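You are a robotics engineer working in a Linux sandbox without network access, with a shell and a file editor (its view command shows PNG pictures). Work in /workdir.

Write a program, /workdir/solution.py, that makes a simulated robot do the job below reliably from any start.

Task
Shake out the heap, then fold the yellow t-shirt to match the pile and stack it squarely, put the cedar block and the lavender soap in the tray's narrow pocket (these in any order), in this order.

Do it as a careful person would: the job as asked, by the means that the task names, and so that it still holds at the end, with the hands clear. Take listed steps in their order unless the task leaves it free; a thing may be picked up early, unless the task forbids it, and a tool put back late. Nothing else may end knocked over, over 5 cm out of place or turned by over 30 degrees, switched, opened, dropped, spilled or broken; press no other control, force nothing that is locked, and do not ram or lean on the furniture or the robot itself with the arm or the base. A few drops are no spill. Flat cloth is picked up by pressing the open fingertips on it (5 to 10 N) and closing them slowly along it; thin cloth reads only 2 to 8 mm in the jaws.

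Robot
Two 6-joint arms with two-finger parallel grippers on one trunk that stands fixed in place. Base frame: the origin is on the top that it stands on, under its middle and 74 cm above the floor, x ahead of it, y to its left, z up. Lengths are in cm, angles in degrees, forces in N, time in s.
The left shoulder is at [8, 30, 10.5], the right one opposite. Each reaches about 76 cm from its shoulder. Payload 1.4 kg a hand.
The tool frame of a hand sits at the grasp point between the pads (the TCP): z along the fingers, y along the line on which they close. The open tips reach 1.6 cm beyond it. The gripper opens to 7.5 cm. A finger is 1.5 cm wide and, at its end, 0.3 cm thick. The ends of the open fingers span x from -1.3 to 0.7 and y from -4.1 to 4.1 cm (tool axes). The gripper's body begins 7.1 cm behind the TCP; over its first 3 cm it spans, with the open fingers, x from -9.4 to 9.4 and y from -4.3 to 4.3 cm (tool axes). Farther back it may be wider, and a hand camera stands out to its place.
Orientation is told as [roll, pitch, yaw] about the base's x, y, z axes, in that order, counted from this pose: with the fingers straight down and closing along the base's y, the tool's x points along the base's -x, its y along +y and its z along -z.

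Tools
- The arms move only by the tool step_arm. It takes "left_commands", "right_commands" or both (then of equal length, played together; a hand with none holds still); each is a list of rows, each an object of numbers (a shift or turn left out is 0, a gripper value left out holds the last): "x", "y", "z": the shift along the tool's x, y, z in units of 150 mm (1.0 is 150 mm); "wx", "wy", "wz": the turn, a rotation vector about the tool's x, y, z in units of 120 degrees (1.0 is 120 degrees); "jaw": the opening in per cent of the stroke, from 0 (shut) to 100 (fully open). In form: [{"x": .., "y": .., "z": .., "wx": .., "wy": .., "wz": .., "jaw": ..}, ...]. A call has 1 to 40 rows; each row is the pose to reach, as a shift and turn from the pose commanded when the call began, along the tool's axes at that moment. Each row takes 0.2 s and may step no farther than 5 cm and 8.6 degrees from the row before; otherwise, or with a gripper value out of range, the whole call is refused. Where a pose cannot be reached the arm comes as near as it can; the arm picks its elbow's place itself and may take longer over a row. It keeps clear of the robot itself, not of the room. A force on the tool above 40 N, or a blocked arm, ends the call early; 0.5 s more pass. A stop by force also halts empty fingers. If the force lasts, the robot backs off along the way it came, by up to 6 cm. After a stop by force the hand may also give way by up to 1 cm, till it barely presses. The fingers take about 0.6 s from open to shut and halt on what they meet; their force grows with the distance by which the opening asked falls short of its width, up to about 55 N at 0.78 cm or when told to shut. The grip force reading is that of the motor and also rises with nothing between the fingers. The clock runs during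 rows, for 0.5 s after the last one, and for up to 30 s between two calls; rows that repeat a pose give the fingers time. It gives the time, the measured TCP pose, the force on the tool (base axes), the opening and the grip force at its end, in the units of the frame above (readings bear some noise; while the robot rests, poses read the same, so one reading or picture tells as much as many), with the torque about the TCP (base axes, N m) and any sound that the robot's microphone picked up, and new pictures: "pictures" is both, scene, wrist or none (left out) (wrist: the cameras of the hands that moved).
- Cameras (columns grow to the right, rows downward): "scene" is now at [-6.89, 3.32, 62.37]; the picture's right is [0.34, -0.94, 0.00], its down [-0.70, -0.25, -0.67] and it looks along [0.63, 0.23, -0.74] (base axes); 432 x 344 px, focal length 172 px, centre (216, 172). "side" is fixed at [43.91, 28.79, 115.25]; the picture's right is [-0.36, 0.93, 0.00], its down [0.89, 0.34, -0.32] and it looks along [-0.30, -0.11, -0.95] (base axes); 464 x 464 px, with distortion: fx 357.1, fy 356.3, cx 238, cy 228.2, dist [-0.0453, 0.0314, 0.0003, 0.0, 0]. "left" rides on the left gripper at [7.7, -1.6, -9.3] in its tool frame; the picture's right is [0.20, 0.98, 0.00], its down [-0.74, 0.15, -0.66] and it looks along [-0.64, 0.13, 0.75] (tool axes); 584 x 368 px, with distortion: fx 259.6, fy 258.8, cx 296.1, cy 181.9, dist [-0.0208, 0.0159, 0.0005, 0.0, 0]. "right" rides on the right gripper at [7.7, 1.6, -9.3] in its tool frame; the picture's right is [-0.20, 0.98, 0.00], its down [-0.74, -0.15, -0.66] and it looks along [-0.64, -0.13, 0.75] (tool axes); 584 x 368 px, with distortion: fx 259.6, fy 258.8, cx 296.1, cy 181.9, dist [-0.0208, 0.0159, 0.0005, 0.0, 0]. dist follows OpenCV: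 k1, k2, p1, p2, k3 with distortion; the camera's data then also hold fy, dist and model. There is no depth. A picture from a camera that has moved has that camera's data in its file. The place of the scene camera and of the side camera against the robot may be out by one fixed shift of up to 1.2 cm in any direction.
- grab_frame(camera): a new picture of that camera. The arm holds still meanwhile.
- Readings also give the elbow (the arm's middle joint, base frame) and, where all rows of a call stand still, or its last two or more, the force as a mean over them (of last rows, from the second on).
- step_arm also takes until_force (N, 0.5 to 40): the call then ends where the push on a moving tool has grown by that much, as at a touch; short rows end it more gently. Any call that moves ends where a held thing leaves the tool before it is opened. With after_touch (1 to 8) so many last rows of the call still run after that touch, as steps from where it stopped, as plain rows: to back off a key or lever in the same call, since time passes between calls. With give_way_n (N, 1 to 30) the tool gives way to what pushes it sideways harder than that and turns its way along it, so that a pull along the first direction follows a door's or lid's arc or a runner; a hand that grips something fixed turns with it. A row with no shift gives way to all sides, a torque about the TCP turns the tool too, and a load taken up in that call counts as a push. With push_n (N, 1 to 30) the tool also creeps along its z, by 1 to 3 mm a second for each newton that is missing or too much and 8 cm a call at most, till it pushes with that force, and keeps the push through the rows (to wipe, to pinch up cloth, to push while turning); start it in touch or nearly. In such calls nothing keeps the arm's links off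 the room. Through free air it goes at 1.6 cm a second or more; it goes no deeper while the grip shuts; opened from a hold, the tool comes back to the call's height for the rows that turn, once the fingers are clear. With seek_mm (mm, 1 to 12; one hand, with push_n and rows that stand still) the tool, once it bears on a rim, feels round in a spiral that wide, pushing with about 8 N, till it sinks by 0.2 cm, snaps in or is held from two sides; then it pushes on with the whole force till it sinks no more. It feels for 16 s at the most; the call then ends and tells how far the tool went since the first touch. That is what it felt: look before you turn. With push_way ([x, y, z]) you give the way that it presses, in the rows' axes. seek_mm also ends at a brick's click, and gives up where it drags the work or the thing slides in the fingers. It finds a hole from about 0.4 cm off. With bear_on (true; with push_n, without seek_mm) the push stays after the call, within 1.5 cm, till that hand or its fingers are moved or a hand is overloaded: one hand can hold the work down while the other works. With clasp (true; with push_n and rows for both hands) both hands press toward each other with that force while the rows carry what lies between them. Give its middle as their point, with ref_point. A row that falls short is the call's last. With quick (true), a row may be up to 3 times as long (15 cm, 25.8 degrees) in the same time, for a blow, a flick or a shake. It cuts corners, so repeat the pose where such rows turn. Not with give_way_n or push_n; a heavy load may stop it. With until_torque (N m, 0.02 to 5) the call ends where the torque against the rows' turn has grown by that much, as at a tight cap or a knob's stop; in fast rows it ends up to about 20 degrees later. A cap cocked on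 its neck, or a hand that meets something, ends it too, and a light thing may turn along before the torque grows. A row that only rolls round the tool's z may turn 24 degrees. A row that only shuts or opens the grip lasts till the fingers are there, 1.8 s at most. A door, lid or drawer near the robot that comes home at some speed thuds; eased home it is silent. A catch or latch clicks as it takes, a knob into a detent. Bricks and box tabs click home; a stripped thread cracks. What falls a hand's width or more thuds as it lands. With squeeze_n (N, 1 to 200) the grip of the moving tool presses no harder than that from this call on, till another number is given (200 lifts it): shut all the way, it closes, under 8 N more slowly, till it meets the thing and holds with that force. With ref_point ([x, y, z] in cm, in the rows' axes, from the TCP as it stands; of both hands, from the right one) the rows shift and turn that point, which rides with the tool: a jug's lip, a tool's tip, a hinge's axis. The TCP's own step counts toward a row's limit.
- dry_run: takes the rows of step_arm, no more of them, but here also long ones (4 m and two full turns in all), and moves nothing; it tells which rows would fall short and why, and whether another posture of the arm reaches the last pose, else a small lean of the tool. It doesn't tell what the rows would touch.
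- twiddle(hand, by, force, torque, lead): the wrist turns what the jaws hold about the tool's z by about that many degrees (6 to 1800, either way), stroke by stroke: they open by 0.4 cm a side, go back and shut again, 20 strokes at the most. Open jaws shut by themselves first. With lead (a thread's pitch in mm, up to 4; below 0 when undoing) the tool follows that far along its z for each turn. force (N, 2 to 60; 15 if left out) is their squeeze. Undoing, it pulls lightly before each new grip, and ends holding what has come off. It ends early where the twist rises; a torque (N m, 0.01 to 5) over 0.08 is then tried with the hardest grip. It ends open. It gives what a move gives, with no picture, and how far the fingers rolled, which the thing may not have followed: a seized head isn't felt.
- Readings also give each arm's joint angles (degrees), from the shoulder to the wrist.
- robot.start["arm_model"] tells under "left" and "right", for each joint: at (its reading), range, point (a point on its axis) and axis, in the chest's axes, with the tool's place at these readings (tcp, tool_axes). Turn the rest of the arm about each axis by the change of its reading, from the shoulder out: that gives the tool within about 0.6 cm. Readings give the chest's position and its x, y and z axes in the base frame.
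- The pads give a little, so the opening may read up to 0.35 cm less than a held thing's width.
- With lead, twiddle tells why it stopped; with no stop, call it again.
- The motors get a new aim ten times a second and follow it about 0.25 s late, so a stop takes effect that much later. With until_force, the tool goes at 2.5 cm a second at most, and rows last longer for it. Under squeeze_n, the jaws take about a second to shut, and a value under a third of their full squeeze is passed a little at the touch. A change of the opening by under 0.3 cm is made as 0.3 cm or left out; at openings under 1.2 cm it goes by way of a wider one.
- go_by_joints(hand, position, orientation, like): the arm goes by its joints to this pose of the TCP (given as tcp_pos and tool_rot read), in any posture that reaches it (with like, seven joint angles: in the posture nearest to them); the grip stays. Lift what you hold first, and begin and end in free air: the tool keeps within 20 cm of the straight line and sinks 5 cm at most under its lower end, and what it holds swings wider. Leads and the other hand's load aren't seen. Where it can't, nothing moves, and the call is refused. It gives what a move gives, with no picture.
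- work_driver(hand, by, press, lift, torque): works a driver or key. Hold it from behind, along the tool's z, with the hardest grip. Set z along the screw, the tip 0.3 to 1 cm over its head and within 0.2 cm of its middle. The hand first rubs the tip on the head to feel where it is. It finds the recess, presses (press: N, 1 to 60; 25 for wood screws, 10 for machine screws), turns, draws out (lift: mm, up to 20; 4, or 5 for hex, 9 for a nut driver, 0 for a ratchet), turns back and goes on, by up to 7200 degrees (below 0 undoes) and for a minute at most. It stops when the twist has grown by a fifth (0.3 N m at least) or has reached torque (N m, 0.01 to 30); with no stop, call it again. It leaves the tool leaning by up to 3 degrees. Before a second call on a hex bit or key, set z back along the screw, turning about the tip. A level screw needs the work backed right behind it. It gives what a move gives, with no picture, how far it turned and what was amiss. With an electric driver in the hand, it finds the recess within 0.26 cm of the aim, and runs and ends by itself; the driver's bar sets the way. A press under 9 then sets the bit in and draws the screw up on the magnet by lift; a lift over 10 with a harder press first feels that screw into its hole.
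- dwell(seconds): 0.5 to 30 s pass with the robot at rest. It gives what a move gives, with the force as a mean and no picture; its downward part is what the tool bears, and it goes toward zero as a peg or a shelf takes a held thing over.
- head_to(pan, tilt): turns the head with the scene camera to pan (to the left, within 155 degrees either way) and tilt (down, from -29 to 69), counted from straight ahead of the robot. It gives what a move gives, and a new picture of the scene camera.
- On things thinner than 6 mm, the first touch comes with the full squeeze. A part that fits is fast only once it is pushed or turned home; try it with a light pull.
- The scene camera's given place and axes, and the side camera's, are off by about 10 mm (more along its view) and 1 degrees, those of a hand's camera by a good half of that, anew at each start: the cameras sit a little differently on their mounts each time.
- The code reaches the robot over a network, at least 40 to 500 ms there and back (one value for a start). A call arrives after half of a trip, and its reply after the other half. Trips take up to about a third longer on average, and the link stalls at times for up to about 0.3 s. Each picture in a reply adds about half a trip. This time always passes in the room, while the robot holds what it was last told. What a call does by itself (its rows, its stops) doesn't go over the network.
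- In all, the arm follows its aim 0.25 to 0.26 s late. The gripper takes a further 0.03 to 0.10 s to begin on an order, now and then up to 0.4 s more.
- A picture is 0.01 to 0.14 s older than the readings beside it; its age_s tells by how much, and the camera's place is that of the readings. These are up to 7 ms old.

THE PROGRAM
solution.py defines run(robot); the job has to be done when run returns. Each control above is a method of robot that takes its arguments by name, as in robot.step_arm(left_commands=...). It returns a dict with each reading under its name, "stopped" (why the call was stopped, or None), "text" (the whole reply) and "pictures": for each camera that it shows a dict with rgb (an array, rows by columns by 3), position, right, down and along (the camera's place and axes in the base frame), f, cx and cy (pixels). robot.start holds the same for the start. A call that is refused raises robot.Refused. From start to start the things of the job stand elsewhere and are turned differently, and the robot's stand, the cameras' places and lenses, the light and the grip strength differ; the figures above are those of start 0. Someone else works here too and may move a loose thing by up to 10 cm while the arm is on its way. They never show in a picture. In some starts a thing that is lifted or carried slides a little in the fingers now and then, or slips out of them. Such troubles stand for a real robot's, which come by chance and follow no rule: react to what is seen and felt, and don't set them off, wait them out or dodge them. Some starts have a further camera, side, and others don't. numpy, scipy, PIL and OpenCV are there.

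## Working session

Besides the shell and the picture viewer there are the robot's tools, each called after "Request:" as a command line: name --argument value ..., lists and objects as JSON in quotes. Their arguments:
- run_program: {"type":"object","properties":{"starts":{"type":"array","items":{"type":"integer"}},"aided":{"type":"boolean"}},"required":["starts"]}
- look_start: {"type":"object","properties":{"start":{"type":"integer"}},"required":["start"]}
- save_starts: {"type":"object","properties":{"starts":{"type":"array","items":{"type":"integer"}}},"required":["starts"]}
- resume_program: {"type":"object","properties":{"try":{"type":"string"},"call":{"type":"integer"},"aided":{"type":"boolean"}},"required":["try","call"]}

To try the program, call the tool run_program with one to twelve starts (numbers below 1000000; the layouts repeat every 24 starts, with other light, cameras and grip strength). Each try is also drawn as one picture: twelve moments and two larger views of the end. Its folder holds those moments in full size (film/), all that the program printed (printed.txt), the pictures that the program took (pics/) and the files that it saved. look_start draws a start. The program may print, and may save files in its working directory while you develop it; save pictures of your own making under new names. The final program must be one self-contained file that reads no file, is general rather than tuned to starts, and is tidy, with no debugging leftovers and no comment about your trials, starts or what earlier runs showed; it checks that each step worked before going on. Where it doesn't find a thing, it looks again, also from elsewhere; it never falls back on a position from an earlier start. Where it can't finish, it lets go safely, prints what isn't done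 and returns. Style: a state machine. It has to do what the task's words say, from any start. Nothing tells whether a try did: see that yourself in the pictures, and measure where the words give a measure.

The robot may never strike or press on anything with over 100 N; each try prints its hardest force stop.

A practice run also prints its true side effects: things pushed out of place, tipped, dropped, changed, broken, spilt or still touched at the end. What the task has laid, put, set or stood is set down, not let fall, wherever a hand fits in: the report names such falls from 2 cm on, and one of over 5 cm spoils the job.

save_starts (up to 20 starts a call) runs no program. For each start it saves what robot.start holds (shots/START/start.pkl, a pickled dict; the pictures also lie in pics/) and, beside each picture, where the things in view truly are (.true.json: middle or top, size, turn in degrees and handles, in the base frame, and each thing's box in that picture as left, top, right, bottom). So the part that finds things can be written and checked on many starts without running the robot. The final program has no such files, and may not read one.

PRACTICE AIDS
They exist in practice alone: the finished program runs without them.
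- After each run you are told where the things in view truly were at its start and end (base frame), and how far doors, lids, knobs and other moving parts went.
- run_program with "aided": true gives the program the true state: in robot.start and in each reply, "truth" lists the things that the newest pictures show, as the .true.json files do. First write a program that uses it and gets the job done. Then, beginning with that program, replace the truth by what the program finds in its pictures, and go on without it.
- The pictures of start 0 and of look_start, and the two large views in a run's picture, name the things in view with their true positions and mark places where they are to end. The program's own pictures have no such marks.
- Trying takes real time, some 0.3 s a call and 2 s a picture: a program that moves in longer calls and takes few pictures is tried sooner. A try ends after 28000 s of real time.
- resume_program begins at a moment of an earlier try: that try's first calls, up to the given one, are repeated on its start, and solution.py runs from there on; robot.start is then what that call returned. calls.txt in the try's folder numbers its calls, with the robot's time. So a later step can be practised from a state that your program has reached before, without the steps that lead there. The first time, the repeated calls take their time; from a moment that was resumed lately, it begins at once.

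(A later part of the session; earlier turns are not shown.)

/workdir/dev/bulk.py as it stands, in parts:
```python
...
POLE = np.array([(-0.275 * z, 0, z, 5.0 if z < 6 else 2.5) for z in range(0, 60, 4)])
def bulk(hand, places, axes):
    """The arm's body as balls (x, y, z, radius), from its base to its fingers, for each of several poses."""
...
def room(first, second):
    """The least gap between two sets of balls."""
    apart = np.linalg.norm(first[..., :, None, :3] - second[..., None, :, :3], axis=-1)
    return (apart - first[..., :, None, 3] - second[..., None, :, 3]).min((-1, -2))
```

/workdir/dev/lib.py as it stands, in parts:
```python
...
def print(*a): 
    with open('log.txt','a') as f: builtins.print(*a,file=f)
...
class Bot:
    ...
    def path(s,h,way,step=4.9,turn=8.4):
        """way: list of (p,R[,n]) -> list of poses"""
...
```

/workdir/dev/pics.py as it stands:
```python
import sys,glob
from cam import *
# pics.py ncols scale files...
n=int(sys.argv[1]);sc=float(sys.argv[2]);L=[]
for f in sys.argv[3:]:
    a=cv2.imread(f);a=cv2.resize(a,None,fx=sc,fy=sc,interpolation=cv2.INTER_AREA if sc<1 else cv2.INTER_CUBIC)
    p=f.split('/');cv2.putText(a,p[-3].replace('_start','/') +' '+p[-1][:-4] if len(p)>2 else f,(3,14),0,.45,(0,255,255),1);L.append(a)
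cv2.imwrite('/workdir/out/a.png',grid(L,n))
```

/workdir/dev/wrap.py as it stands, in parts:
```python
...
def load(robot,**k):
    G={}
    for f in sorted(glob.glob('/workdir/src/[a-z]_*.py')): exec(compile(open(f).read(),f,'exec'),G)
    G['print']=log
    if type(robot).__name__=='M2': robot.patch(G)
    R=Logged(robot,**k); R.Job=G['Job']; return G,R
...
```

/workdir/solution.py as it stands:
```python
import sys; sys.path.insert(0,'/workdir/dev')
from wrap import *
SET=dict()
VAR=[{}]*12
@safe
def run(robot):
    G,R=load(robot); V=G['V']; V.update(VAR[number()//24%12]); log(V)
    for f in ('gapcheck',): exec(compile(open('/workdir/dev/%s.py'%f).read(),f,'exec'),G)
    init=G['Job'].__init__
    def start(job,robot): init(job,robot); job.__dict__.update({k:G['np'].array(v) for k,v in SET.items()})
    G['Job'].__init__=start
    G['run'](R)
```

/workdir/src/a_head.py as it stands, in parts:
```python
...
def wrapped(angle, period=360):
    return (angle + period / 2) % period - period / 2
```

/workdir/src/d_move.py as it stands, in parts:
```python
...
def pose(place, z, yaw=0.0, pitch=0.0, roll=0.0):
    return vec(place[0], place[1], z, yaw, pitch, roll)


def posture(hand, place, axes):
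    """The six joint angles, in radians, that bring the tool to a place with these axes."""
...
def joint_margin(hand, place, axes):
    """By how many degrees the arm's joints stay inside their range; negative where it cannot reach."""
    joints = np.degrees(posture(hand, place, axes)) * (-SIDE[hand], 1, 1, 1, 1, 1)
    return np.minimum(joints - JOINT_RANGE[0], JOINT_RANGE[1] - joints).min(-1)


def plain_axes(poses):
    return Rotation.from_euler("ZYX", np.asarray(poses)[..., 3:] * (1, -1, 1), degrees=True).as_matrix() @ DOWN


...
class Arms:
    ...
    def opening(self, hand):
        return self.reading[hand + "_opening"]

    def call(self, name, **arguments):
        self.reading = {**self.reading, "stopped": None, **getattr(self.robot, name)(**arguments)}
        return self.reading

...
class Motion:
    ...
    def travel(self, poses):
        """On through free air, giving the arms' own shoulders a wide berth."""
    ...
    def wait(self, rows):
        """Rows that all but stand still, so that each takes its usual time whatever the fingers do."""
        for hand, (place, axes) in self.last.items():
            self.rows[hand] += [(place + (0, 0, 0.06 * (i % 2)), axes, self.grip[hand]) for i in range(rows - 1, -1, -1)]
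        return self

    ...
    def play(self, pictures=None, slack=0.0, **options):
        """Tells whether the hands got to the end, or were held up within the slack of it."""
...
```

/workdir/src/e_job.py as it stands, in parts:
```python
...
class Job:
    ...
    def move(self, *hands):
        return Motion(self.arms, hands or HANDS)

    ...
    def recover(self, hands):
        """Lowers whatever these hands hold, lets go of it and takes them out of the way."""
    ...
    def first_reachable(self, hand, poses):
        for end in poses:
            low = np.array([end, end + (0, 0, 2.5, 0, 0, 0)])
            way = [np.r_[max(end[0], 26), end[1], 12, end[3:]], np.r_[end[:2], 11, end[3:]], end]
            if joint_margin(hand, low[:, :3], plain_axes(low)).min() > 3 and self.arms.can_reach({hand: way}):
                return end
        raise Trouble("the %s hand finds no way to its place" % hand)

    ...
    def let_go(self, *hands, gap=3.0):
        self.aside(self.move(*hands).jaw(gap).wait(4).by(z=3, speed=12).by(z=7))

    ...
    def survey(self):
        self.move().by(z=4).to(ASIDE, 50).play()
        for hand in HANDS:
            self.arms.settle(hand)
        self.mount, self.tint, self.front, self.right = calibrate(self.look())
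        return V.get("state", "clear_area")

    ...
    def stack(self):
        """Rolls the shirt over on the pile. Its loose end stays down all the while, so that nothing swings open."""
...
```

```bash
cd /workdir/runs; grep -E "take|soap" 032_start29/log.txt | grep -v "dry" | tail -12| cut -c1-150; sed -n '/stow\/take/,$p' 032_start38/log.txt | grep -v -E "shirt \[|dry|stops so|gap"| head -16 | cut -c1-170; cd ../dev; ls ../runs/032_start26/pics/*right.png ../runs/032_start48/pics/*left.png ../runs/032_start43/pics/*right.png ../runs/032_start29/pics/*left.png ../runs/032_start38/pics/*left.png ../runs/032_start30/pics/*right.png| sed 's/.*032_//' | tr '\n' ' '
```

```text
stow: the fingers missed the soap
[142] head stow/take/find/view/look t=212.4 real=826
[145] step stow/take t=215.6 real=832 | l [29.2,2.7,10.6] [0,-15,-2] F[-4,3,-2] o7.5 g0
take soap [29.3  3.4] 89 [(np.float64(1.5), array([29.8,  4.4]), 96)]
[146] step stow/take t=221.3 real=863 | l [29.6,3.4,3.6] [0,-17,-1] F[0,-1,9] o0.0 g8
stow: the fingers missed the soap
[162] head stow/take/find/view/look t=245.0 real=900
[165] step stow/take t=248.4 real=906 | l [29.4,0.8,10.9] [0,-15,8] F[-3,5,-2] o7.5 g0
take soap [29.8  1.2] 98 [(np.float64(1.7), array([30.4,  2.4]), 100)]
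[166] step stow/take t=254.1 real=929 | l [29.9,1.4,3.7] [0,-16,8] F[-1,0,7] o0.0 g8
stow: the fingers missed the soap
Not done: the soap is not in its place.
[106] head stow/take/find/view/look t=123.5 real=561
[109] step stow/take t=125.9 real=565 | l [28.8,4.0,10.6] [0,-15,-5] F[-1,2,-1] o7.49 g0
take block [28.7  4. ] 85 [(np.float64(2.3), array([28.7,  5.1]), 81)]
[110] step stow/take t=130.1 real=580 | l [28.8,3.9,2.1] [0,-15,-5] F[0,0,1] o4.94 g32
[111] step stow/bring t=135.1 real=597 | l [12.3,57.4,10.3] [-1,-14,0] F[-1,-2,-1] o4.9 g30
pocket [12.48937944 54.06933595] Box(middle=array([15.54527628, 51.51561426]), yaw=np.float64(-1.0), size=None, contrast=np.float32(0.10150023)) 8.4
[112] step stow/bring t=137.7 real=601 | l [13.5,58.2,3.9] [1,-18,-1] F[3,-1,8] o4.9 g29
[113] step stow/bring t=139.4 real=604 | l [12.8,57.6,5.4] [-1,-15,0] F[1,-1,-1] o4.9 g29
[114] step stow/bring t=141.4 real=607 | l [13.9,58.2,3.6] [2,-16,-1] F[1,0,7] o4.9 g30
[115] step stow/bring t=143.1 real=610 | l [13.8,57.6,5.3] [-1,-15,0] F[0,-1,-2] o4.9 g30
[116] step stow/bring t=145.2 real=613 | l [12.7,58.2,4.5] [2,-19,-1] F[3,0,13] o4.92 g32
[117] step stow/bring t=147.0 real=616 | l [12.0,57.6,5.5] [0,-16,-1] F[2,-1,-1] o4.92 g30
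[118] step stow/bring t=150.3 real=621 | l [26.6,30.0,10.0] [-1,-14,-35] F[-1,0,-1] o4.92 g30
[120] step stow/put/bring t=153.7 real=633 | l [28.4,4.0,2.7] [0,-15,0] F[2,1,4] o4.92 g30
[121] step stow/put/let_go/aside t=157.2 real=643 | l [24.0,41.9,14.9] [1,0,0] F[-1,0,-2] o6.91 g0
stow: the block did not go into the pocket
start26/pics/000_right.png start26/pics/006_right.png start26/pics/014_right.png start26/pics/088_right.png start26/pics/100_right.png start26/pics/112_right.png start29/pics/000_left.png start29/pics/113_left.png start29/pics/116_left.png start29/pics/121_left.png start29/pics/140_left.png start29/pics/161_left.png start29/pics/182_left.png start30/pics/000_right.png start30/pics/006_right.png start30/pics/019_right.png start30/pics/026_right.png start30/pics/042_right.png start30/pics/162_right.png start30/pics/173_right.png start30/pics/184_right.png start38/pics/000_left.png start38/pics/120_left.png start38/pics/123_left.png start38/pics/155_left.png start38/pics/157_left.png start38/pics/162_left.png start38/pics/195_left.png start38/pics/216_left.png start43/pics/000_right.png start43/pics/006_right.png start43/pics/013_right.png start43/pics/026_right.png start43/pics/039_right.png start43/pics/053_right.png start43/pics/066_right.png start43/pics/079_right.png start48/pics/000_left.png start48/pics/110_left.png start48/pics/131_left.png start48/pics/151_left.png 
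```

```bash
cd /workdir/dev; R=../runs/032_start; python3 pics.py 4 0.7 ${R}26/pics/088_right.png ${R}30/pics/006_right.png ${R}30/pics/162_right.png ${R}48/pics/110_left.png ${R}43/pics/013_right.png ${R}43/pics/026_right.png ${R}29/pics/140_left.png ${R}38/pics/120_left.png ${R}38/pics/123_left.png ${R}38/pics/157_left.png ${R}38/pics/162_left.png ${R}38/pics/195_left.png; grep -h -E "^pocket|^laid" ../runs/032_start*/log.txt | sed 's/np.float..//g; s/array//g; s/size=None, //' | cut -c1-150
```

```text
pocket [10.66037222 57.88017454] Box(middle=([11.73244502, 57.17970333]), yaw=(5.5), contrast=(0.16559419)) 4.0
laid [10.62721139 61.68002985] [((0.6745800887050352), ([12.32900501, 62.16704588]), 89)]
pocket [13.26574291 52.65853042] Box(middle=([13.10991044, 55.8562978 ]), yaw=(1.0), contrast=(0.23323026)) 8.4
laid [13.26574291 56.45853042] [((1.3159969273296601), ([14.12767619, 57.24654894]), 88)]
pocket [13.26574291 52.75853042] Box(middle=([17.68003368, 56.76902129]), yaw=(7.5), contrast=(0.15259017)) 8.4
laid [13.26574291 48.95853042] [((0.908094911052967), ([27.23873639, 66.63483524]), 50), ((1.3448759101474699), ([14.28570333, 49.98667337]), 87)]
pocket [16.21222859 62.96352267] Box(middle=([15.5133146 , 65.29622909]), yaw=(-2.5), contrast=(0.13981274)) 4.0
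laid [16.21222859 66.76352267] [((1.2764177736725646), ([15.97875072, 67.21014711]), 89)]
pocket [16.21222859 62.96352267] Box(middle=([15.74954899, 63.68873132]), yaw=(-3.0), contrast=(0.15816516)) 4.0
laid [16.21222859 59.16352267] [((1.3745605955656706), ([15.97572709, 59.87156661]), 86), ((3.5356886361946738), ([28.7385916 , 74.94900196]), 128)]
pocket [15.85256451 44.06974217] Box(middle=([16.7460975 , 44.21670748]), yaw=(3.0), contrast=(0.17444973)) 8.4
laid [15.99741948 52.36847804] [((1.9412671966734032), ([16.07805453, 52.8577305 ]), 89)]
pocket [15.78214857 43.91329258] Box(middle=([16.15019881, 44.53340468]), yaw=(3.0), contrast=(0.15876353)) 8.4
laid [15.78825715 44.61326592] [((1.9529812787381022), ([15.98658125, 45.05890857]), 93)]
pocket [12.48937944 54.06933595] Box(middle=([15.54527628, 51.51561426]), yaw=(-1.0), contrast=(0.10150023)) 8.4
pocket [12.46443894 54.12696832] Box(middle=([15.5416319 , 51.50001506]), yaw=(-0.5), contrast=(0.12057429)) 8.4
laid [12.49759977 57.92682363] [((2.632571035233105), ([15.60503839, 58.20295285]), 82)]
pocket [ 9.84768115 58.36733224] Box(middle=([ 8.99176927, 61.61808828]), yaw=(-8.0), contrast=(0.15109302)) 4.0
laid [10.21189501 62.14983779] [((0.7037022837282674), ([10.32304722, 62.81273858]), 82)]
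pocket [ 9.86009625 58.49062673] Box(middle=([ 8.96529619, 60.12137283]), yaw=(-7.5), contrast=(0.13915595)) 4.0
laid [ 9.46288809 54.71144353] [((1.434759771604316), ([ 9.91079794, 55.39317115]), 78)]
pocket [11.35151246 57.73078292] Box(middle=([ 9.50762846, 59.38308186]), yaw=(1.5), contrast=(0.15542302)) 4.0
laid [11.35151246 61.53078292] [((0.9003931695015088), ([ 9.61878449, 61.57987383]), 89)]
pocket [11.33707317 57.86446627] Box(middle=([ 9.33707317, 58.76446627]), yaw=(0.0), contrast=(0.19194412)) 4.0
laid [11.30391234 54.06461096] [((1.4385794189616936), ([ 9.24233005, 54.38922312]), 87), ((2.758408169251033), ([22.28179184, 69.7408193 ]), 0)]
```

View /workdir/out/a.png

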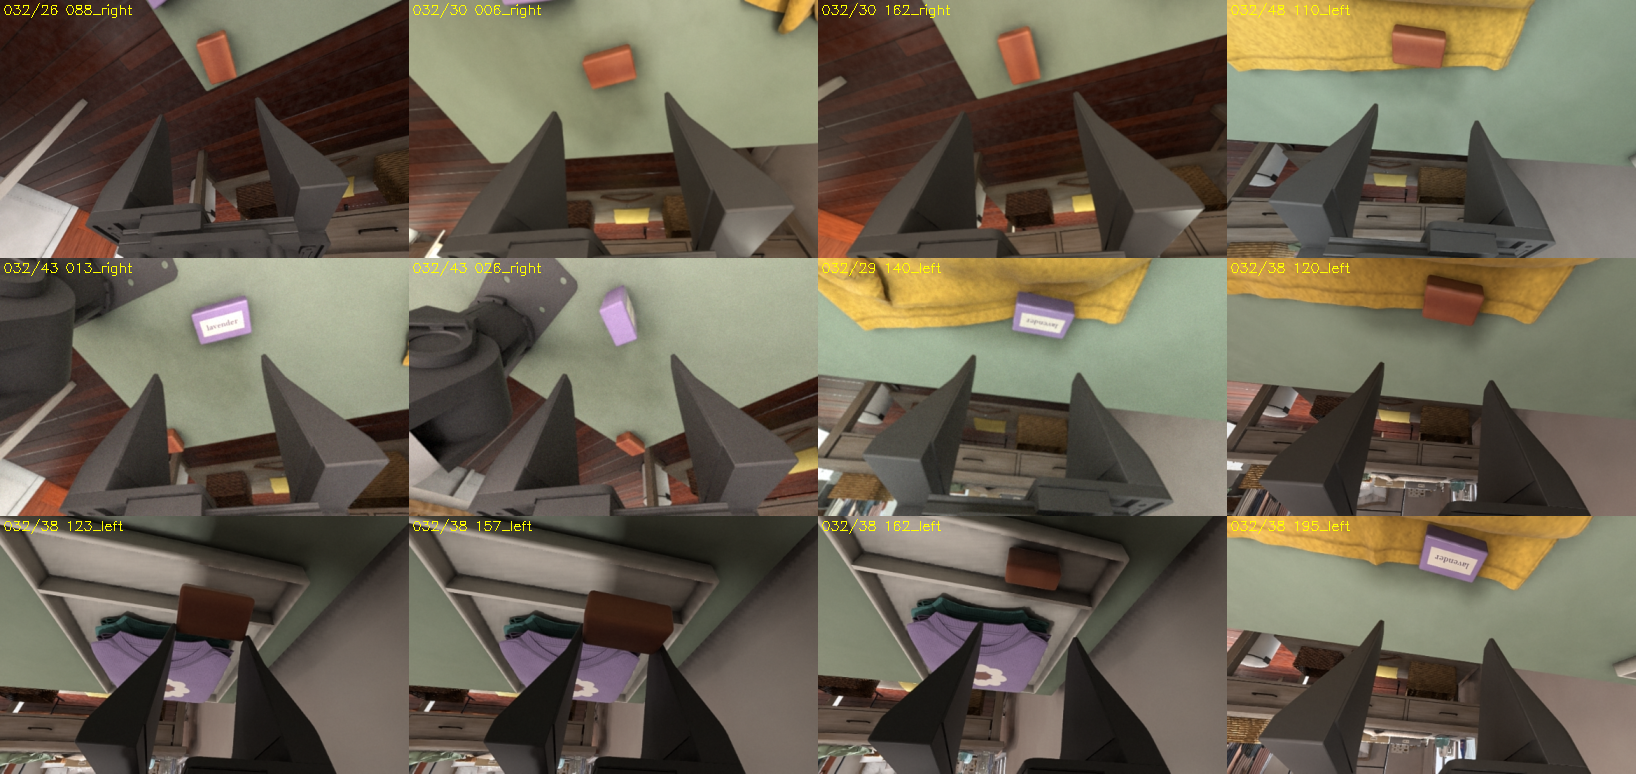

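```bash
cd /workdir
cat > dev/exp_hand.py <<'E'
import sys; sys.path.insert(0,'/workdir/dev')
from wrap import *
import pickle
@safe
def run(robot):
    G,R=load(robot,side=False); globals().update({k:v for k,v in G.items() if k not in('run','print') and not k.startswith('__')})
    job=Job(R); job.survey(); D=[]
    def rec(hand,tag):
        r=job.arms.reading; t=[t for t in r.get('truth',[]) if t['name']=='cedar block']
        D.append(dict(hand=hand,tag=tag,pos=r[hand+'_tcp_pos'],rot=r[hand+'_tool_rot'],q=r[hand+'_joint angles'],o=r[hand+'_opening'],t=t[0] if t else None,
            pic={k:v for k,v in r['pictures'][hand].items()}))
        pickle.dump((D,job.mount,job.tint,job.front,job.right,robot.start['arm_model']),open('hand.pkl','wb'))
    for hand in ('right','left'):
        s=SIDE[hand]
        for attempt in range(3):
            job.arms.call('grab_frame',camera='side'); t=R.truth['cedar block']; place=vec(*t['centre'][:2])
            yaw=wrapped(t['yaw']+60*s,180)-60*s
            try: grip=job.first_reachable(hand,[pose(place,GRASP,yaw+o,p) for o in (0,180,-180) for p in (0,15,-15,30)])
            except Trouble: return
            job.move(hand).jaw(7.5).travel({hand:grip+(0,0,9,0,0,0)}).wait(1).play('wrist'); rec(hand,'high')
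            job.move(hand).to({hand:grip+(0,0,3.3,0,0,0)}).wait(1).play('wrist'); rec(hand,'low')
            job.move(hand).to({hand:grip},10).wait(1).play('wrist'); rec(hand,'down')
            job.move(hand).jaw(0).wait(6).play('wrist',squeeze_n=200); rec(hand,'shut')
            if 2.8<job.arms.opening(hand)<3.5: break
            job.recover([hand])
        else: return
        job.move(hand).by(z=10).wait(1).play()
        P=[(22,20,0,0,0),(36,20,0,0,0),(36,0,0,0,0),(22,0,0,0,0),(25,-12,0,0,0),(30,10,0,0,0),(30,10,-70,0,0),(30,10,0,0,0),(30,10,50,0,0),(30,10,0,25,0),(30,10,0,-20,0),(30,10,0,0,25),(30,10,0,0,-25),(30,10,0,0,0),(45,10,0,0,0),(22,20,0,0,0)]
        if hand=='left': P+=[(27,35,0,0,0),(15,48,0,15,0),(12,56,0,15,0),(12,56,0,0,0),(15,48,0,0,0),(27,35,0,0,0)]
        for x,y,yaw,p,r in P:
            job.move(hand).to({hand:pose((x,s*y),12.5,s*yaw,p,s*r)}).wait(1).play('wrist'); rec(hand,'pose')
        if hand=='right':
            spot=vec(job.front-5,-12) if R.truth['yellow t-shirt']['centre'][0]<30 or R.truth['yellow t-shirt']['centre'][1]>5 else vec(17,-6)
            end=pose(spot,GRASP,45 if spot[0]>20 else 10)
            job.move(hand).to({hand:end+(0,0,10,0,0,0)}).to({hand:end},12).wait(1).play(); job.let_go(hand,gap=6)
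E
cp dev/exp_hand.py solution.py; python3 -c "import ast;ast.parse(open('solution.py').read())"
```

```text
(no output)
```

Request:
run_program --starts '[29,32,38,48,45,30]' --aided true

```text
start 29: the program ran to its end; ended at 66 s after 30 calls; force stops 0; side effects: none; picture: runs/033_start29/film.png
truly, at the start (base frame, cm): yellow t-shirt middle [22.5, 1.1, 3.2], its own corners (two of the hem, then the upper outer ends) [[30.4, 0.5, 0.1], [23.1, 0.7, 0.1], [18.8, 11.5, 0.1], [26.9, -7.2, 0.1]], the middle of its top edge [14.5, 4.4, 0.5], 21% lying open; cedar block middle [33.6, -22.3, 1.0], turned 118.0 degrees; tray's narrow pocket top [10.7, 58.2, 0.4], turned 91.0 degrees; lavender soap middle [22.1, -19.7, 1.0], turned 118.0 degrees; folded t-shirt middle [28.3, 58.6, 3.6], turned 91.0 degrees; folded t-shirt middle [27.5, 58.4, 1.5], turned 90.0 degrees; drawer tray middle [24.9, 58.4, 1.3], turned 91.0 degrees
truly, at the end (base frame, cm): yellow t-shirt middle [22.4, 1.1, 3.1], its own corners (two of the hem, then the upper outer ends) [[30.4, 0.5, 0.1], [23.1, 0.7, 0.1], [18.8, 11.5, 0.1], [26.9, -7.2, 0.1]], the middle of its top edge [14.4, 4.5, 0.5], 21% lying open; cedar block middle [41.6, -11.8, 1.0], turned 41.0 degrees; tray's narrow pocket top [10.7, 58.2, 0.4], turned 91.0 degrees; lavender soap middle [22.1, -19.7, 1.0], turned 118.0 degrees; folded t-shirt middle [28.3, 58.6, 3.6], turned 91.0 degrees; folded t-shirt middle [27.5, 58.4, 1.5], turned 90.0 degrees; drawer tray middle [24.9, 58.4, 1.3], turned 91.0 degrees

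start 32: the program ran to its end; ended at 133 s after 69 calls; force stops 0; side effects: cedar block is still touched; picture: runs/033_start32/film.png
truly, at the start (base frame, cm): yellow t-shirt middle [35.0, -0.3, 3.2], its own corners (two of the hem, then the upper outer ends) [[43.0, -0.5, 0.1], [35.7, -0.7, 0.1], [31.0, 10.0, 0.1], [39.8, -8.4, 0.1]], the middle of its top edge [26.9, 2.7, 0.5], 20% lying open; cedar block middle [36.6, -24.4, 1.0], turned 73.0 degrees; tray's narrow pocket top [13.3, 53.0, 0.4], turned 90.0 degrees; lavender soap middle [28.6, -26.4, 1.0], turned 76.0 degrees; folded t-shirt middle [30.9, 53.3, 3.6], turned 91.0 degrees; folded t-shirt middle [30.1, 53.1, 1.5], turned 89.0 degrees; drawer tray middle [27.5, 53.1, 1.3], turned 90.0 degrees
truly, at the end (base frame, cm): yellow t-shirt middle [35.0, -0.3, 3.1], its own corners (two of the hem, then the upper outer ends) [[43.0, -0.5, 0.1], [35.7, -0.7, 0.1], [31.0, 10.0, 0.1], [39.8, -8.4, 0.1]], the middle of its top edge [26.9, 2.7, 0.5], 20% lying open; cedar block middle [24.5, 35.0, 12.1], turned -3.0 degrees; tray's narrow pocket top [13.3, 53.0, 0.4], turned 90.0 degrees; lavender soap middle [28.6, -26.4, 1.0], turned 76.0 degrees; folded t-shirt middle [30.9, 53.3, 3.6], turned 91.0 degrees; folded t-shirt middle [30.1, 53.1, 1.5], turned 89.0 degrees; drawer tray middle [27.5, 53.1, 1.3], turned 90.0 degrees

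start 38: the program ran to its end; ended at 112 s after 58 calls; force stops 0; side effects: cedar block is still touched; picture: runs/033_start38/film.png
truly, at the start (base frame, cm): yellow t-shirt middle [30.9, -0.4, 3.2], its own corners (two of the hem, then the upper outer ends) [[38.8, -1.1, 0.1], [31.5, -0.8, 0.1], [27.4, 10.1, 0.1], [35.2, -8.8, 0.1]], the middle of its top edge [22.9, 3.1, 0.5], 21% lying open; cedar block middle [36.5, -26.5, 1.0], turned 94.0 degrees; tray's narrow pocket top [12.5, 54.1, 0.4], turned 89.0 degrees; lavender soap middle [26.8, -27.1, 1.0], turned 84.0 degrees; folded t-shirt middle [30.1, 54.1, 3.6], turned 90.0 degrees; folded t-shirt middle [29.3, 54.0, 1.5], turned 88.0 degrees; drawer tray middle [26.7, 53.9, 1.3], turned 89.0 degrees
truly, at the end (base frame, cm): yellow t-shirt middle [30.7, -0.4, 3.0], its own corners (two of the hem, then the upper outer ends) [[38.8, -1.1, 0.1], [31.5, -0.8, 0.1], [27.4, 10.1, 0.1], [35.2, -8.8, 0.1]], the middle of its top edge [22.9, 3.2, 0.5], 21% lying open; cedar block middle [26.7, 35.4, 10.4], turned -1.0 degrees; tray's narrow pocket top [12.5, 54.1, 0.4], turned 89.0 degrees; lavender soap middle [26.8, -27.1, 1.0], turned 84.0 degrees; folded t-shirt middle [30.1, 54.1, 3.6], turned 90.0 degrees; folded t-shirt middle [29.3, 54.0, 1.5], turned 88.0 degrees; drawer tray middle [26.7, 53.9, 1.3], turned 89.0 degrees

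start 48: the program ran to its end; ended at 67 s after 30 calls; force stops 0; side effects: none; picture: runs/033_start48/film.png
truly, at the start (base frame, cm): yellow t-shirt middle [27.8, 14.9, 3.2], its own corners (two of the hem, then the upper outer ends) [[35.7, 15.4, 0.1], [28.5, 14.5, 0.1], [22.8, 24.7, 0.1], [33.3, 7.2, 0.1]], the middle of its top edge [19.4, 17.1, 0.5], 20% lying open; cedar block middle [36.3, -16.6, 1.0], turned 81.0 degrees; tray's narrow pocket top [16.3, 63.0, 0.4], turned 90.0 degrees; lavender soap middle [28.9, -13.7, 1.0], turned 62.0 degrees; folded t-shirt middle [33.9, 63.2, 3.6], turned 91.0 degrees; folded t-shirt middle [33.1, 63.1, 1.5], turned 89.0 degrees; drawer tray middle [30.5, 63.0, 1.3], turned 90.0 degrees
truly, at the end (base frame, cm): yellow t-shirt middle [27.8, 14.8, 3.1], its own corners (two of the hem, then the upper outer ends) [[35.7, 15.4, 0.1], [28.5, 14.5, 0.1], [22.8, 24.7, 0.1], [33.3, 7.2, 0.1]], the middle of its top edge [19.4, 17.1, 0.5], 20% lying open; cedar block middle [46.8, -11.8, 1.0], turned 44.0 degrees; tray's narrow pocket top [16.3, 63.0, 0.4], turned 90.0 degrees; lavender soap middle [28.9, -13.7, 1.0], turned 62.0 degrees; folded t-shirt middle [33.9, 63.2, 3.6], turned 91.0 degrees; drawer tray middle [30.5, 63.0, 1.3], turned 90.0 degrees; folded t-shirt middle [33.1, 63.1, 1.5], turned 89.0 degrees

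start 45: the program ran to its end; ended at 65 s after 30 calls; force stops 0; side effects: none; picture: runs/033_start45/film.png
truly, at the start (base frame, cm): yellow t-shirt middle [18.5, 2.8, 3.2], its own corners (two of the hem, then the upper outer ends) [[26.0, 5.3, 0.1], [19.2, 2.6, 0.1], [11.1, 11.1, 0.1], [25.8, -3.2, 0.1]], the middle of its top edge [9.8, 2.8, 0.5], 20% lying open; cedar block middle [33.8, -22.5, 1.0], turned 81.0 degrees; tray's narrow pocket top [11.3, 58.0, 0.4], turned 90.0 degrees; lavender soap middle [24.0, -22.9, 1.0], turned 84.0 degrees; folded t-shirt middle [28.9, 58.2, 3.6], turned 91.0 degrees; folded t-shirt middle [28.1, 58.1, 1.5], turned 89.0 degrees; drawer tray middle [25.5, 58.0, 1.3], turned 90.0 degrees
truly, at the end (base frame, cm): yellow t-shirt middle [18.4, 2.8, 3.1], its own corners (two of the hem, then the upper outer ends) [[26.0, 5.3, 0.1], [19.2, 2.7, 0.1], [11.1, 11.1, 0.1], [25.8, -3.2, 0.1]], the middle of its top edge [9.8, 2.8, 0.5], 20% lying open; cedar block middle [41.4, -11.6, 1.0], turned 41.0 degrees; tray's narrow pocket top [11.3, 58.0, 0.4], turned 90.0 degrees; lavender soap middle [24.0, -22.9, 1.0], turned 84.0 degrees; folded t-shirt middle [28.9, 58.2, 3.6], turned 91.0 degrees; folded t-shirt middle [28.1, 58.1, 1.5], turned 89.0 degrees; drawer tray middle [25.5, 58.0, 1.3], turned 90.0 degrees

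start 30: the program ran to its end; ended at 55 s after 30 calls; force stops 0; side effects: none; picture: runs/033_start30/film.png
truly, at the start (base frame, cm): yellow t-shirt middle [14.8, 3.4, 3.2], its own corners (two of the hem, then the upper outer ends) [[22.7, 3.4, 0.1], [15.4, 3.0, 0.1], [10.3, 13.5, 0.1], [19.9, -4.6, 0.1]], the middle of its top edge [6.5, 6.1, 0.5], 20% lying open; cedar block middle [26.1, -18.9, 1.0], turned 100.0 degrees; tray's narrow pocket top [8.4, 58.7, 0.4], turned 91.0 degrees; lavender soap middle [18.1, -24.0, 1.0], turned 90.0 degrees; folded t-shirt middle [26.0, 59.1, 3.6], turned 91.0 degrees; folded t-shirt middle [25.2, 58.9, 1.5], turned 90.0 degrees; drawer tray middle [22.6, 58.9, 1.3], turned 91.0 degrees
truly, at the end (base frame, cm): yellow t-shirt middle [14.8, 3.4, 3.2], its own corners (two of the hem, then the upper outer ends) [[22.7, 3.4, 0.1], [15.4, 3.0, 0.1], [10.3, 13.5, 0.1], [19.9, -4.6, 0.1]], the middle of its top edge [6.5, 6.1, 0.5], 20% lying open; cedar block middle [36.6, -12.3, 1.0], turned 43.0 degrees; tray's narrow pocket top [8.4, 58.7, 0.4], turned 91.0 degrees; lavender soap middle [18.1, -24.0, 1.0], turned 90.0 degrees; folded t-shirt middle [26.0, 59.1, 3.6], turned 91.0 degrees; folded t-shirt middle [25.2, 58.9, 1.5], turned 90.0 degrees; drawer tray middle [22.6, 58.9, 1.3], turned 91.0 degrees
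```

```bash
cd /workdir/dev; cat > t_hand.py <<'E'
import pickle,glob,numpy as np,sys
G={}
for f in sorted(glob.glob('/workdir/src/[a-z]_*.py')): exec(compile(open(f).read(),f,'exec'),G)
globals().update({k:v for k,v in G.items() if not k.startswith('__')})
np.set_printoptions(precision=1,suppress=True,linewidth=200)
if __name__=='__main__':
  for s in sys.argv[1:]:
    D=pickle.load(open(f'/workdir/runs/033_start{s}/hand.pkl','rb'))[0]
    for h in HANDS:
        E=[d for d in D if d['hand']==h and d['t'] and d['tag'] in('shut','pose')]
        if not E: continue
        print(s,h)
        for d in E:
            p=np.array(d['pos']); t=d['t']; print('  ',d['tag'],p,np.array(d['rot']),'err',np.array(t['centre'])-p,'yaw',round(wrapped(t['yaw']-d['rot'][2],180),1),'tilt',t.get('tilt'))
E
python3 t_hand.py 32 38
```

```text
32 left
   shut [16.2 -6.   2.4] [-0.7  0.  10.7] err [ 2.8 -5.8 -1.4] yaw 1.3 tilt 0
   shut [ 19.2 -11.8   2.6] [-1.1  0.  12.2] err [-1.1  1.2 -1.4] yaw -3.2 tilt 4
   pose [22.1 20.  12.6] [ 0.2 -0.3  0.1] err [-1.8  1.  -0.7] yaw -3.1 tilt 7
   pose [35.8 19.9 12.4] [ 0.2 -0.7  0.1] err [-2.   0.6 -0.5] yaw -3.1 tilt 7
   pose [37.  -0.5 12.8] [-4.8 -5.2  0.2] err [-1.6  1.1 -1.2] yaw -3.2 tilt 2
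   pose [22.1 -0.1 12.4] [0.5 0.7 0. ] err [-1.4  1.4 -1. ] yaw -3.0 tilt 7
   pose [ 25.2 -11.7  12.7] [-7.7 -3.8  0.3] err [-1.2  1.4 -1.6] yaw -3.3 tilt 4
   pose [29.9  9.8 12.4] [0.4 0.6 0.2] err [-1.9  0.9 -0.7] yaw -3.2 tilt 8
   pose [30.1 10.  12.3] [ -0.2   0.4 -69.1] err [-0.   3.  -0.4] yaw -2.9 tilt 10
   pose [30.   9.8 12.2] [ 0.3  0.4 -0.7] err [-1.8  1.1 -0.7] yaw -3.3 tilt 7
   pose [29.9  9.9 12.3] [ 0.6  0.  49.2] err [-1.4 -0.6 -1. ] yaw -3.2 tilt 5
   pose [30.1 10.  12.3] [  0.  -24.2   0.4] err [-1.2  1.3 -1.8] yaw -4.4 tilt 18
   pose [29.8 10.  12.6] [-6.3 11.7 -1.8] err [-1.8  0.8 -0.2] yaw -3.2 tilt 18
   pose [30.1 10.  12.2] [17.6 -8.5  0.7] err [-1.4  1.2 -0.7] yaw -1.7 tilt 21
   pose [30.1  9.8 12.3] [-24.2   0.4   0.2] err [-2.   0.5 -1.2] yaw -4.2 tilt 22
   pose [30.1 10.1 12.6] [-0.6 -0.1 -0.2] err [-1.8  1.1 -0.7] yaw -2.8 tilt 7
   pose [44.9  9.9 12.5] [-3.9 -7.8  0.3] err [-2.2  0.6 -1.2] yaw -3.3 tilt 1
   pose [22.1 20.  12.7] [-0.1  0.2 -0.1] err [-1.9  1.  -0.5] yaw -2.9 tilt 8
   pose [26.4 35.4 12.6] [ 0.4  0.1 -0.1] err [-2.1 -0.1 -0.4] yaw -2.9 tilt 8
   pose [14.8 48.5 12.7] [  0.5 -14.8   0.1] err [-1.5 -1.3 -1.5] yaw -2.1 tilt 8
   pose [11.9 56.  12.2] [  0.2 -14.6   0.3] err [-1.1 -1.5 -1.7] yaw -2.3 tilt 9
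   pose [12.  56.1 12.3] [ 0.5 -0.7  0.1] err [-1.6 -1.2 -0.9] yaw -3.1 tilt 7
   pose [15.3 48.4 12.5] [ 0.  -0.7  0. ] err [-1.8 -0.9 -0.7] yaw -3.0 tilt 8
   pose [26.7 35.  12.5] [-0.6 -0.2  0. ] err [-2.2  0.  -0.4] yaw -3.0 tilt 8
32 right
   shut [ 36.5 -24.4   2.2] [-0.1 -0.1 72.9] err [-0.1 -0.  -1.2] yaw 1.1 tilt 0
   pose [ 22.5 -20.1  12.4] [ 0.2 -0.1  0.3] err [-0.4  0.2 -1.2] yaw 1.7 tilt 2
   pose [ 35.7 -19.7  12.5] [ 0.1 -0.4 -0.3] err [-0.3  0.3 -1.3] yaw 1.3 tilt 2
   pose [35.7 -0.2 12.8] [ 3.6 -3.8  0.3] err [-0.4  0.3 -1.3] yaw 1.7 tilt 6
   pose [22.1  0.  12.5] [-0.3  0.4  0.4] err [-0.6  0.4 -1.4] yaw 1.6 tilt 2
   pose [25.1 11.6 12.7] [ 7.3 -3.6 -0.1] err [-0.5  0.6 -1.5] yaw 1.1 tilt 9
   pose [ 29.9 -10.2  12.3] [-0.4  0.4 -0.2] err [-0.6  0.4 -1.3] yaw 1.2 tilt 2
   pose [ 30.2 -10.   12.4] [ 0.1  0.2 69.3] err [-0.2  0.1 -1.4] yaw 0.7 tilt 0
   pose [ 30.  -10.   12.2] [-0.5  0.7  0.7] err [-0.6  0.4 -1.3] yaw 1.3 tilt 2
   pose [29.9 -9.9 12.3] [ -0.7   0.1 -49.2] err [-0.5  0.6 -1.2] yaw 1.2 tilt 2
   pose [30.  -9.9 12.4] [  0.2 -24.5  -0.6] err [-0.1  0.3 -1.1] yaw 0.6 tilt 24
   pose [29.9 -9.9 12.6] [ 6.2 11.9  1.6] err [-0.7  0.5 -1.2] yaw 1.4 tilt 14
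   pose [30.3 -9.7 12.2] [-16.9  -8.7  -0.3] err [-0.4  0.1 -1.4] yaw 0.3 tilt 17
   pose [ 30.  -10.   12.3] [24.4  0.4 -0.1] err [-0.5  0.7 -1. ] yaw 2.1 tilt 26
   pose [ 30.  -10.1  12.5] [ 0.2 -0.4  0. ] err [-0.5  0.3 -1.2] yaw 1.0 tilt 2
   pose [44.9 -9.9 12.7] [ 3.6 -7.4 -0.3] err [-0.3  0.3 -1.2] yaw 1.3 tilt 9
   pose [ 22.2 -20.   12.7] [ 0.1 -0.2  0.3] err [-0.4  0.3 -1.3] yaw 0.7 tilt 2
38 left
   shut [16.9 -5.8  2.4] [-0.6  0.1  6.9] err [ 0.2 -1.1 -1.4] yaw -0.9 tilt 0
   pose [22.2 19.9 12.4] [ 0.  -0.6  0.2] err [ 0.5 -0.4 -2.2] yaw -0.2 tilt 4
   pose [35.9 20.2 12.6] [ 0.3 -0.4  0.2] err [ 0.4 -0.2 -2.1] yaw -0.2 tilt 5
   pose [36.4  0.2 12.8] [-3.7 -4.   0. ] err [ 0.5 -0.8 -2.2] yaw 0.0 tilt 5
   pose [22.1 -0.  12.2] [ 0.3  0.3 -0.4] err [ 0.2 -1.  -2.4] yaw -0.6 tilt 3
   pose [ 25.2 -11.7  12.6] [-7.6 -3.8  0.2] err [ 0.3 -1.3 -2.4] yaw -0.2 tilt 7
   pose [30.  10.1 12.3] [0.4 0.3 0.2] err [ 0.4 -0.6 -2.2] yaw -0.2 tilt 4
   pose [30.2 10.  12.5] [  0.1   0.  -69.3] err [ 0.2 -1.  -2.1] yaw 0.3 tilt 7
   pose [30.   9.8 12.3] [ 0.4  0.4 -0.6] err [ 0.3 -0.6 -2.3] yaw -0.4 tilt 4
   pose [30.   9.9 12.3] [ 0.5 -0.1 49.2] err [ 0.2 -0.4 -2.2] yaw -1.2 tilt 1
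   pose [30.1 10.  12.4] [ -0.1 -24.4   0.6] err [ 1.2 -0.7 -1.3] yaw 0.4 tilt 25
   pose [29.8 10.1 12.6] [-6.1 11.8 -1.8] err [-0.1 -0.8 -2.6] yaw -1.2 tilt 11
   pose [30.1  9.9 12. ] [17.3 -8.5  0.3] err [ 0.8 -0.3 -2. ] yaw -0.3 tilt 22
   pose [30.  10.  12.4] [-24.1   0.6   0.4] err [ 0.2 -1.3 -2.1] yaw -1.4 tilt 20
   pose [29.9 10.2 12.5] [-0.3  0.2 -0.1] err [ 0.4 -0.5 -2.2] yaw 0.1 tilt 3
   pose [44.8  9.8 13.1] [-3.8 -7.2  0.6] err [ 0.4 -0.7 -2. ] yaw -0.6 tilt 8
   pose [22.4 19.9 12.7] [-0.3 -0.2 -0.2] err [ 0.4 -0.3 -2.2] yaw -0.8 tilt 3
   pose [26.5 34.8 12.5] [0.4 0.7 0.2] err [ 0.2  0.4 -2.1] yaw -0.2 tilt 5
   pose [15.  47.8 12.3] [ -0.1 -14.4   0.5] err [-0.5  0.8 -2.1] yaw -0.5 tilt 12
   pose [12.  55.5 12.4] [  0.  -14.6   0. ] err [-0.6  0.9 -2.2] yaw -1.0 tilt 11
   pose [11.9 55.8 12.5] [ 0.  -0.4 -0.2] err [-1.   0.9 -2.3] yaw -0.8 tilt 5
   pose [15.2 48.4 12.7] [ 0.1 -0.7 -0.2] err [-0.7  0.9 -2.1] yaw -0.8 tilt 5
   pose [26.6 35.  12.5] [-0.8  0.3 -0.3] err [ 0.1  0.4 -2.1] yaw -0.7 tilt 4
38 right
   shut [ 36.6 -26.3   2.4] [-0.5 -0.4 93.8] err [-0.2 -0.2 -1.4] yaw -3.8 tilt 1
   pose [ 22.2 -19.9  12.5] [0.3 0.  0.1] err [-0.1  0.2 -1.4] yaw -3.1 tilt 1
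   pose [ 35.7 -19.9  12.7] [ 0.3 -0.3  0. ] err [-0.2  0.2 -1.3] yaw -3.0 tilt 1
   pose [35.6 -0.3 12.8] [ 3.9 -3.7  0.2] err [-0.1  0.2 -1.5] yaw -3.2 tilt 6
   pose [21.8 -0.1 12.3] [-0.4  0.5  0.4] err [-0.2  0.2 -1.6] yaw -3.4 tilt 0
   pose [25.  11.5 12.8] [ 7.3 -3.7 -0.2] err [-0.1  0.3 -1.7] yaw -2.8 tilt 8
   pose [29.8 -9.8 12.3] [-0.3  0.4 -0.5] err [-0.2  0.2 -1.4] yaw -2.5 tilt 0
   pose [ 30.2 -10.1  12.4] [ 0.1  0.2 69.3] err [-0.4  0.  -1.5] yaw -3.3 tilt 1
   pose [30.  -9.8 12.2] [-0.3  0.5  0.7] err [-0.3  0.3 -1.5] yaw -2.7 tilt 0
   pose [30.1 -9.8 12.3] [ -0.6   0.  -49.3] err [-0.1  0.2 -1.4] yaw -2.7 tilt 0
   pose [ 30.1 -10.   12.4] [  0.2 -24.3  -0.4] err [ 0.3  0.2 -1.3] yaw -3.6 tilt 24
   pose [ 29.9 -10.   12.6] [ 5.9 11.8  1.5] err [-0.3  0.4 -1.5] yaw -2.5 tilt 13
   pose [30.2 -9.8 12.2] [-16.8  -8.6  -0.7] err [ 0.1 -0.1 -1.5] yaw -3.3 tilt 18
   pose [30.1 -9.9 12.3] [24.1  0.3 -0.2] err [-0.2  0.7 -1.1] yaw -1.8 tilt 24
   pose [ 29.9 -10.2  12.6] [0.7 0.2 0.2] err [-0.2  0.2 -1.5] yaw -3.2 tilt 1
   pose [45.  -9.8 12.8] [ 4.  -7.3 -0.4] err [-0.2  0.3 -1.4] yaw -2.6 tilt 8
   pose [ 22.3 -20.1  12.6] [ 0.5 -0.2  0.2] err [-0.2  0.2 -1.4] yaw -3.2 tilt 1
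```

```bash
cd /workdir/dev; cat > t_fit.py <<'E'
from t_hand import *
def fk(hand,q):
    swing,lift,elbow,bend,aside,roll=np.moveaxis(q,-1,0)[...,None]
    way=lambda a:np.concatenate([np.sin(a)*np.cos(swing),np.sin(a)*np.sin(swing),np.cos(a)],-1)
    dip=lift+elbow+bend; t=np.concatenate([-np.sin(swing),np.cos(swing),0*swing],-1)
    wrist=SHOULDER[hand]+2*way(0*dip+np.pi/2)+UPPER_ARM*way(lift)+FOREARM*way(lift+elbow)+WRIST*way(dip)
    z=np.sin(aside)*way(dip)-np.cos(aside)*t; u=way(dip+np.pi/2); x=np.cos(roll)*u+np.sin(roll)*np.cross(z,u)
    return wrist+CRANK*x+HAND*z,np.stack([x,np.cross(z,x),z],-1)
def data(s,h):
    D=pickle.load(open(f'/workdir/runs/033_start{s}/hand.pkl','rb'))[0]
    E=[d for d in D if d['hand']==h and d['t'] and d['tag'] in('shut','pose') and 2.8<d['o']<3.5]
    if not E: return
    p=np.array([d['pos'] for d in E]); R=Rotation.from_euler('xyz',[d['rot'] for d in E],degrees=True).as_matrix()@DOWN
    return E,p,R
def fit(s,h,W=(1.5,1.5,1.5,4,4,4)):
    E,p,R=data(s,h); q=posture(h,p,R); T=np.array([d['t']['centre'] for d in E]); Y=np.array([d['t']['yaw'] for d in E]); TL=np.array([d['t'].get('tilt',0) for d in E])
    assert np.abs(fk(h,q)[0]-p).max()<1e-3
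    def res(v):
        P,A=fk(h,q+np.radians(v[:6])); B=A@Rotation.from_rotvec(np.radians(v[9:12])).as_matrix()
        return np.r_[((P+A@v[6:9]-T)/0.1).ravel(), wrapped(np.degrees(np.arctan2(B[:,1,0],B[:,0,0]))-Y,180)/0.7,(np.degrees(np.arccos(-B[:,2,2]))-TL)/0.7, v[:6]/W, v[7]/0.1,v[9]/0.7,v[11]/0.7]
    r=least_squares(res,np.r_[np.zeros(8),1.2,0,0,0]+0.01); n=len(E)
    return r.x,r.fun[:3*n].std()*0.1,r.fun[3*n:5*n].std()*.7
if __name__=='__main__':
  for s in (29,32,38,48,45,30):
    for h in HANDS:
        if data(s,h) is None: continue
        v,a,b=fit(s,h); q=posture(h,np.array([[28,10*SIDE[h],2.]]),DOWN[None])
        print(s,h,'joints',v[:6],'grip',v[6:9],v[9:],'rms %.2f %.2f'%(a,b),'tcp err',(fk(h,q+np.radians(v[:6]))[0]-fk(h,q)[0])[0])
E
python3 t_fit.py
```

```text
29 right joints [ 1.2  0.1  0.9 -1.6 -1.1  4.5] grip [ 0.4 -0.   0.9] [-2.  -3.1  0.2] rms 0.14 0.48 tcp err [-0.1  0.6 -0.5]
32 left joints [ 0.1  0.9 -0.4  3.4  1.   2.2] grip [ 1.  -0.2  0.8] [0.3 4.1 0.9] rms 0.25 0.47 tcp err [-0.8  1.2 -0.1]
32 right joints [ 0.2  0.   0.7 -1.2  0.8 -0.9] grip [ 0.4 -0.   0.9] [-0.6  0.7 -0. ] rms 0.08 0.42 tcp err [-0.2  0.2 -0.3]
38 left joints [-1.  -0.2  0.5 -2.5  2.9 -1.2] grip [ 0.6 -0.2  1.9] [-1.9  2.4  0.8] rms 0.23 0.52 tcp err [ 0.8 -0.3 -0.3]
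38 right joints [ 0.1  0.3 -0.2  0.2 -0.1  2.9] grip [ 0.1 -0.   1.3] [-0.7 -0.2  0.2] rms 0.07 0.41 tcp err [-0.1  0.2 -0.1]
48 right joints [ 0.2 -0.   0.8 -1.1  0.4  0.6] grip [0.3 0.  1.3] [-1.1  0.7 -0.1] rms 0.08 0.38 tcp err [-0.1  0.2 -0.3]
45 right joints [ 0.8  0.   1.  -1.8  0.2  3.4] grip [0.7 0.  0.9] [-2.   0.9  0.1] rms 0.14 0.60 tcp err [-0.2  0.7 -0.4]
30 right joints [ 0.3  0.4  0.3 -0.4  0.1  0.9] grip [ 0.5 -0.   1. ] [-1.1 -0.7  0.1] rms 0.09 0.48 tcp err [-0.1  0.2 -0.3]
```

```bash
cd /workdir/dev; cat > t_views.py <<'E'
from t_fit import *
exec(open('/workdir/dev/bulk.py').read())
import itertools
CAM=vec(7.7,-1.6,-9.3); CA=np.array([[.2,.98,0],[-.74,.15,-.66],[-.64,.13,.75]]).T
h='left'
def see(q,v,T):
    P,A=fk(h,q+np.radians(v[:6])); C=P+A@(CAM+CA@v[6:9]); B=A@CA@Rotation.from_rotvec(np.radians(v[9:12])).as_matrix()
    d=(T-C)@B; return d[:2]/d[2],d[2]
def jac(f): return np.array([(f(np.eye(12)[i]*.01)-f(np.zeros(12)))/.01 for i in range(12)]).T
prior=vec(.7,.4,.7,2,1.5,2.7,.3,.3,.45,.35,.35,.35)
C=[]
for x,y,z,yaw,p in itertools.product((12,16,20,25,30),(-12,-6,0,8,14),(11,16),range(-170,100,20),(0,-20)):
    ps=pose((x,y),z,yaw,p)[None]; A=plain_axes(ps)
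    if joint_margin(h,ps[:,:3],A)[0]<6: continue
    b=bulk(h,ps[:,:3],A)
    if min(room(b[:,14:],b[:,:7])[0],room(b,POLE)[0])<2.5: continue
    q=posture(h,ps[:,:3],A)[0]
    for s in (1,-1):
        T=vec(5.95,20*s,.2); ok=True
        for d in ((-5,-2*s),(5,-2*s),(5,4*s),(-5,4*s)):
            u,dist=see(q,np.zeros(12),T+(*d,0))
            if dist<5 or abs(u[0])>1.0 or not -.62<u[1]<(-.05 if abs(u[0])<.7 else .1): ok=False
        if ok:
            u,dist=see(q,np.zeros(12),T); J=jac(lambda v:see(q,v,T)[0])
            N=J[:,:6]@np.diag(vec(.12,.12,.12,.35,.35,.5)**2)@J[:,:6].T+np.eye(2)*(0.1/dist)**2+np.eye(2)*.003**2
            C.append((ps[0],s,J.T@np.linalg.inv(N)@J,dist))
print(len(C))
W=[jac(lambda v:fk(h,posture(h,vec(*p),DOWN)+np.radians(v[:6]))[0]) for p in ((34,15,2),(18,15,2),(34,-12,2),(12,56,2),(28,4,2))]
def score(I):
    S=np.linalg.inv(I); return np.sqrt(np.mean([np.diag(w@S@w.T) for w in W],0))
I0=np.diag(prior**-2.); print('prior',score(I0).round(2)*10)
np.set_printoptions(precision=2)
for pool in ('both','other'):
  I=I0.copy()
  for k in range(7):
    c=min([c for c in C if pool=='both' or c[1]<0],key=lambda c:(score(I+c[2])**2)@(1,1,.3)); I=I+c[2]; print(c[0],c[1],round(c[3]),score(I))
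E
python3 t_views.py
```

```text
1
prior [7.8 8.  3.6]
[16. 14. 11. 50.  0.  0.] 1 21 [0.42 0.43 0.35]
[16. 14. 11. 50.  0.  0.] 1 21 [0.41 0.42 0.35]
[16. 14. 11. 50.  0.  0.] 1 21 [0.4  0.41 0.35]
[16. 14. 11. 50.  0.  0.] 1 21 [0.4  0.41 0.35]
[16. 14. 11. 50.  0.  0.] 1 21 [0.4  0.41 0.35]
[16. 14. 11. 50.  0.  0.] 1 21 [0.4  0.41 0.35]
[16. 14. 11. 50.  0.  0.] 1 21 [0.4  0.41 0.35]Traceback (most recent call last):
  File "/workdir/dev/t_views.py", line 36, in <module>
    c=min([c for c in C if pool=='both' or c[1]<0],key=lambda c:(score(I+c[2])**2)@(1,1,.3)); I=I+c[2]; print(c[0],c[1],round(c[3]),score(I))
ValueError: min() iterable argument is empty
```

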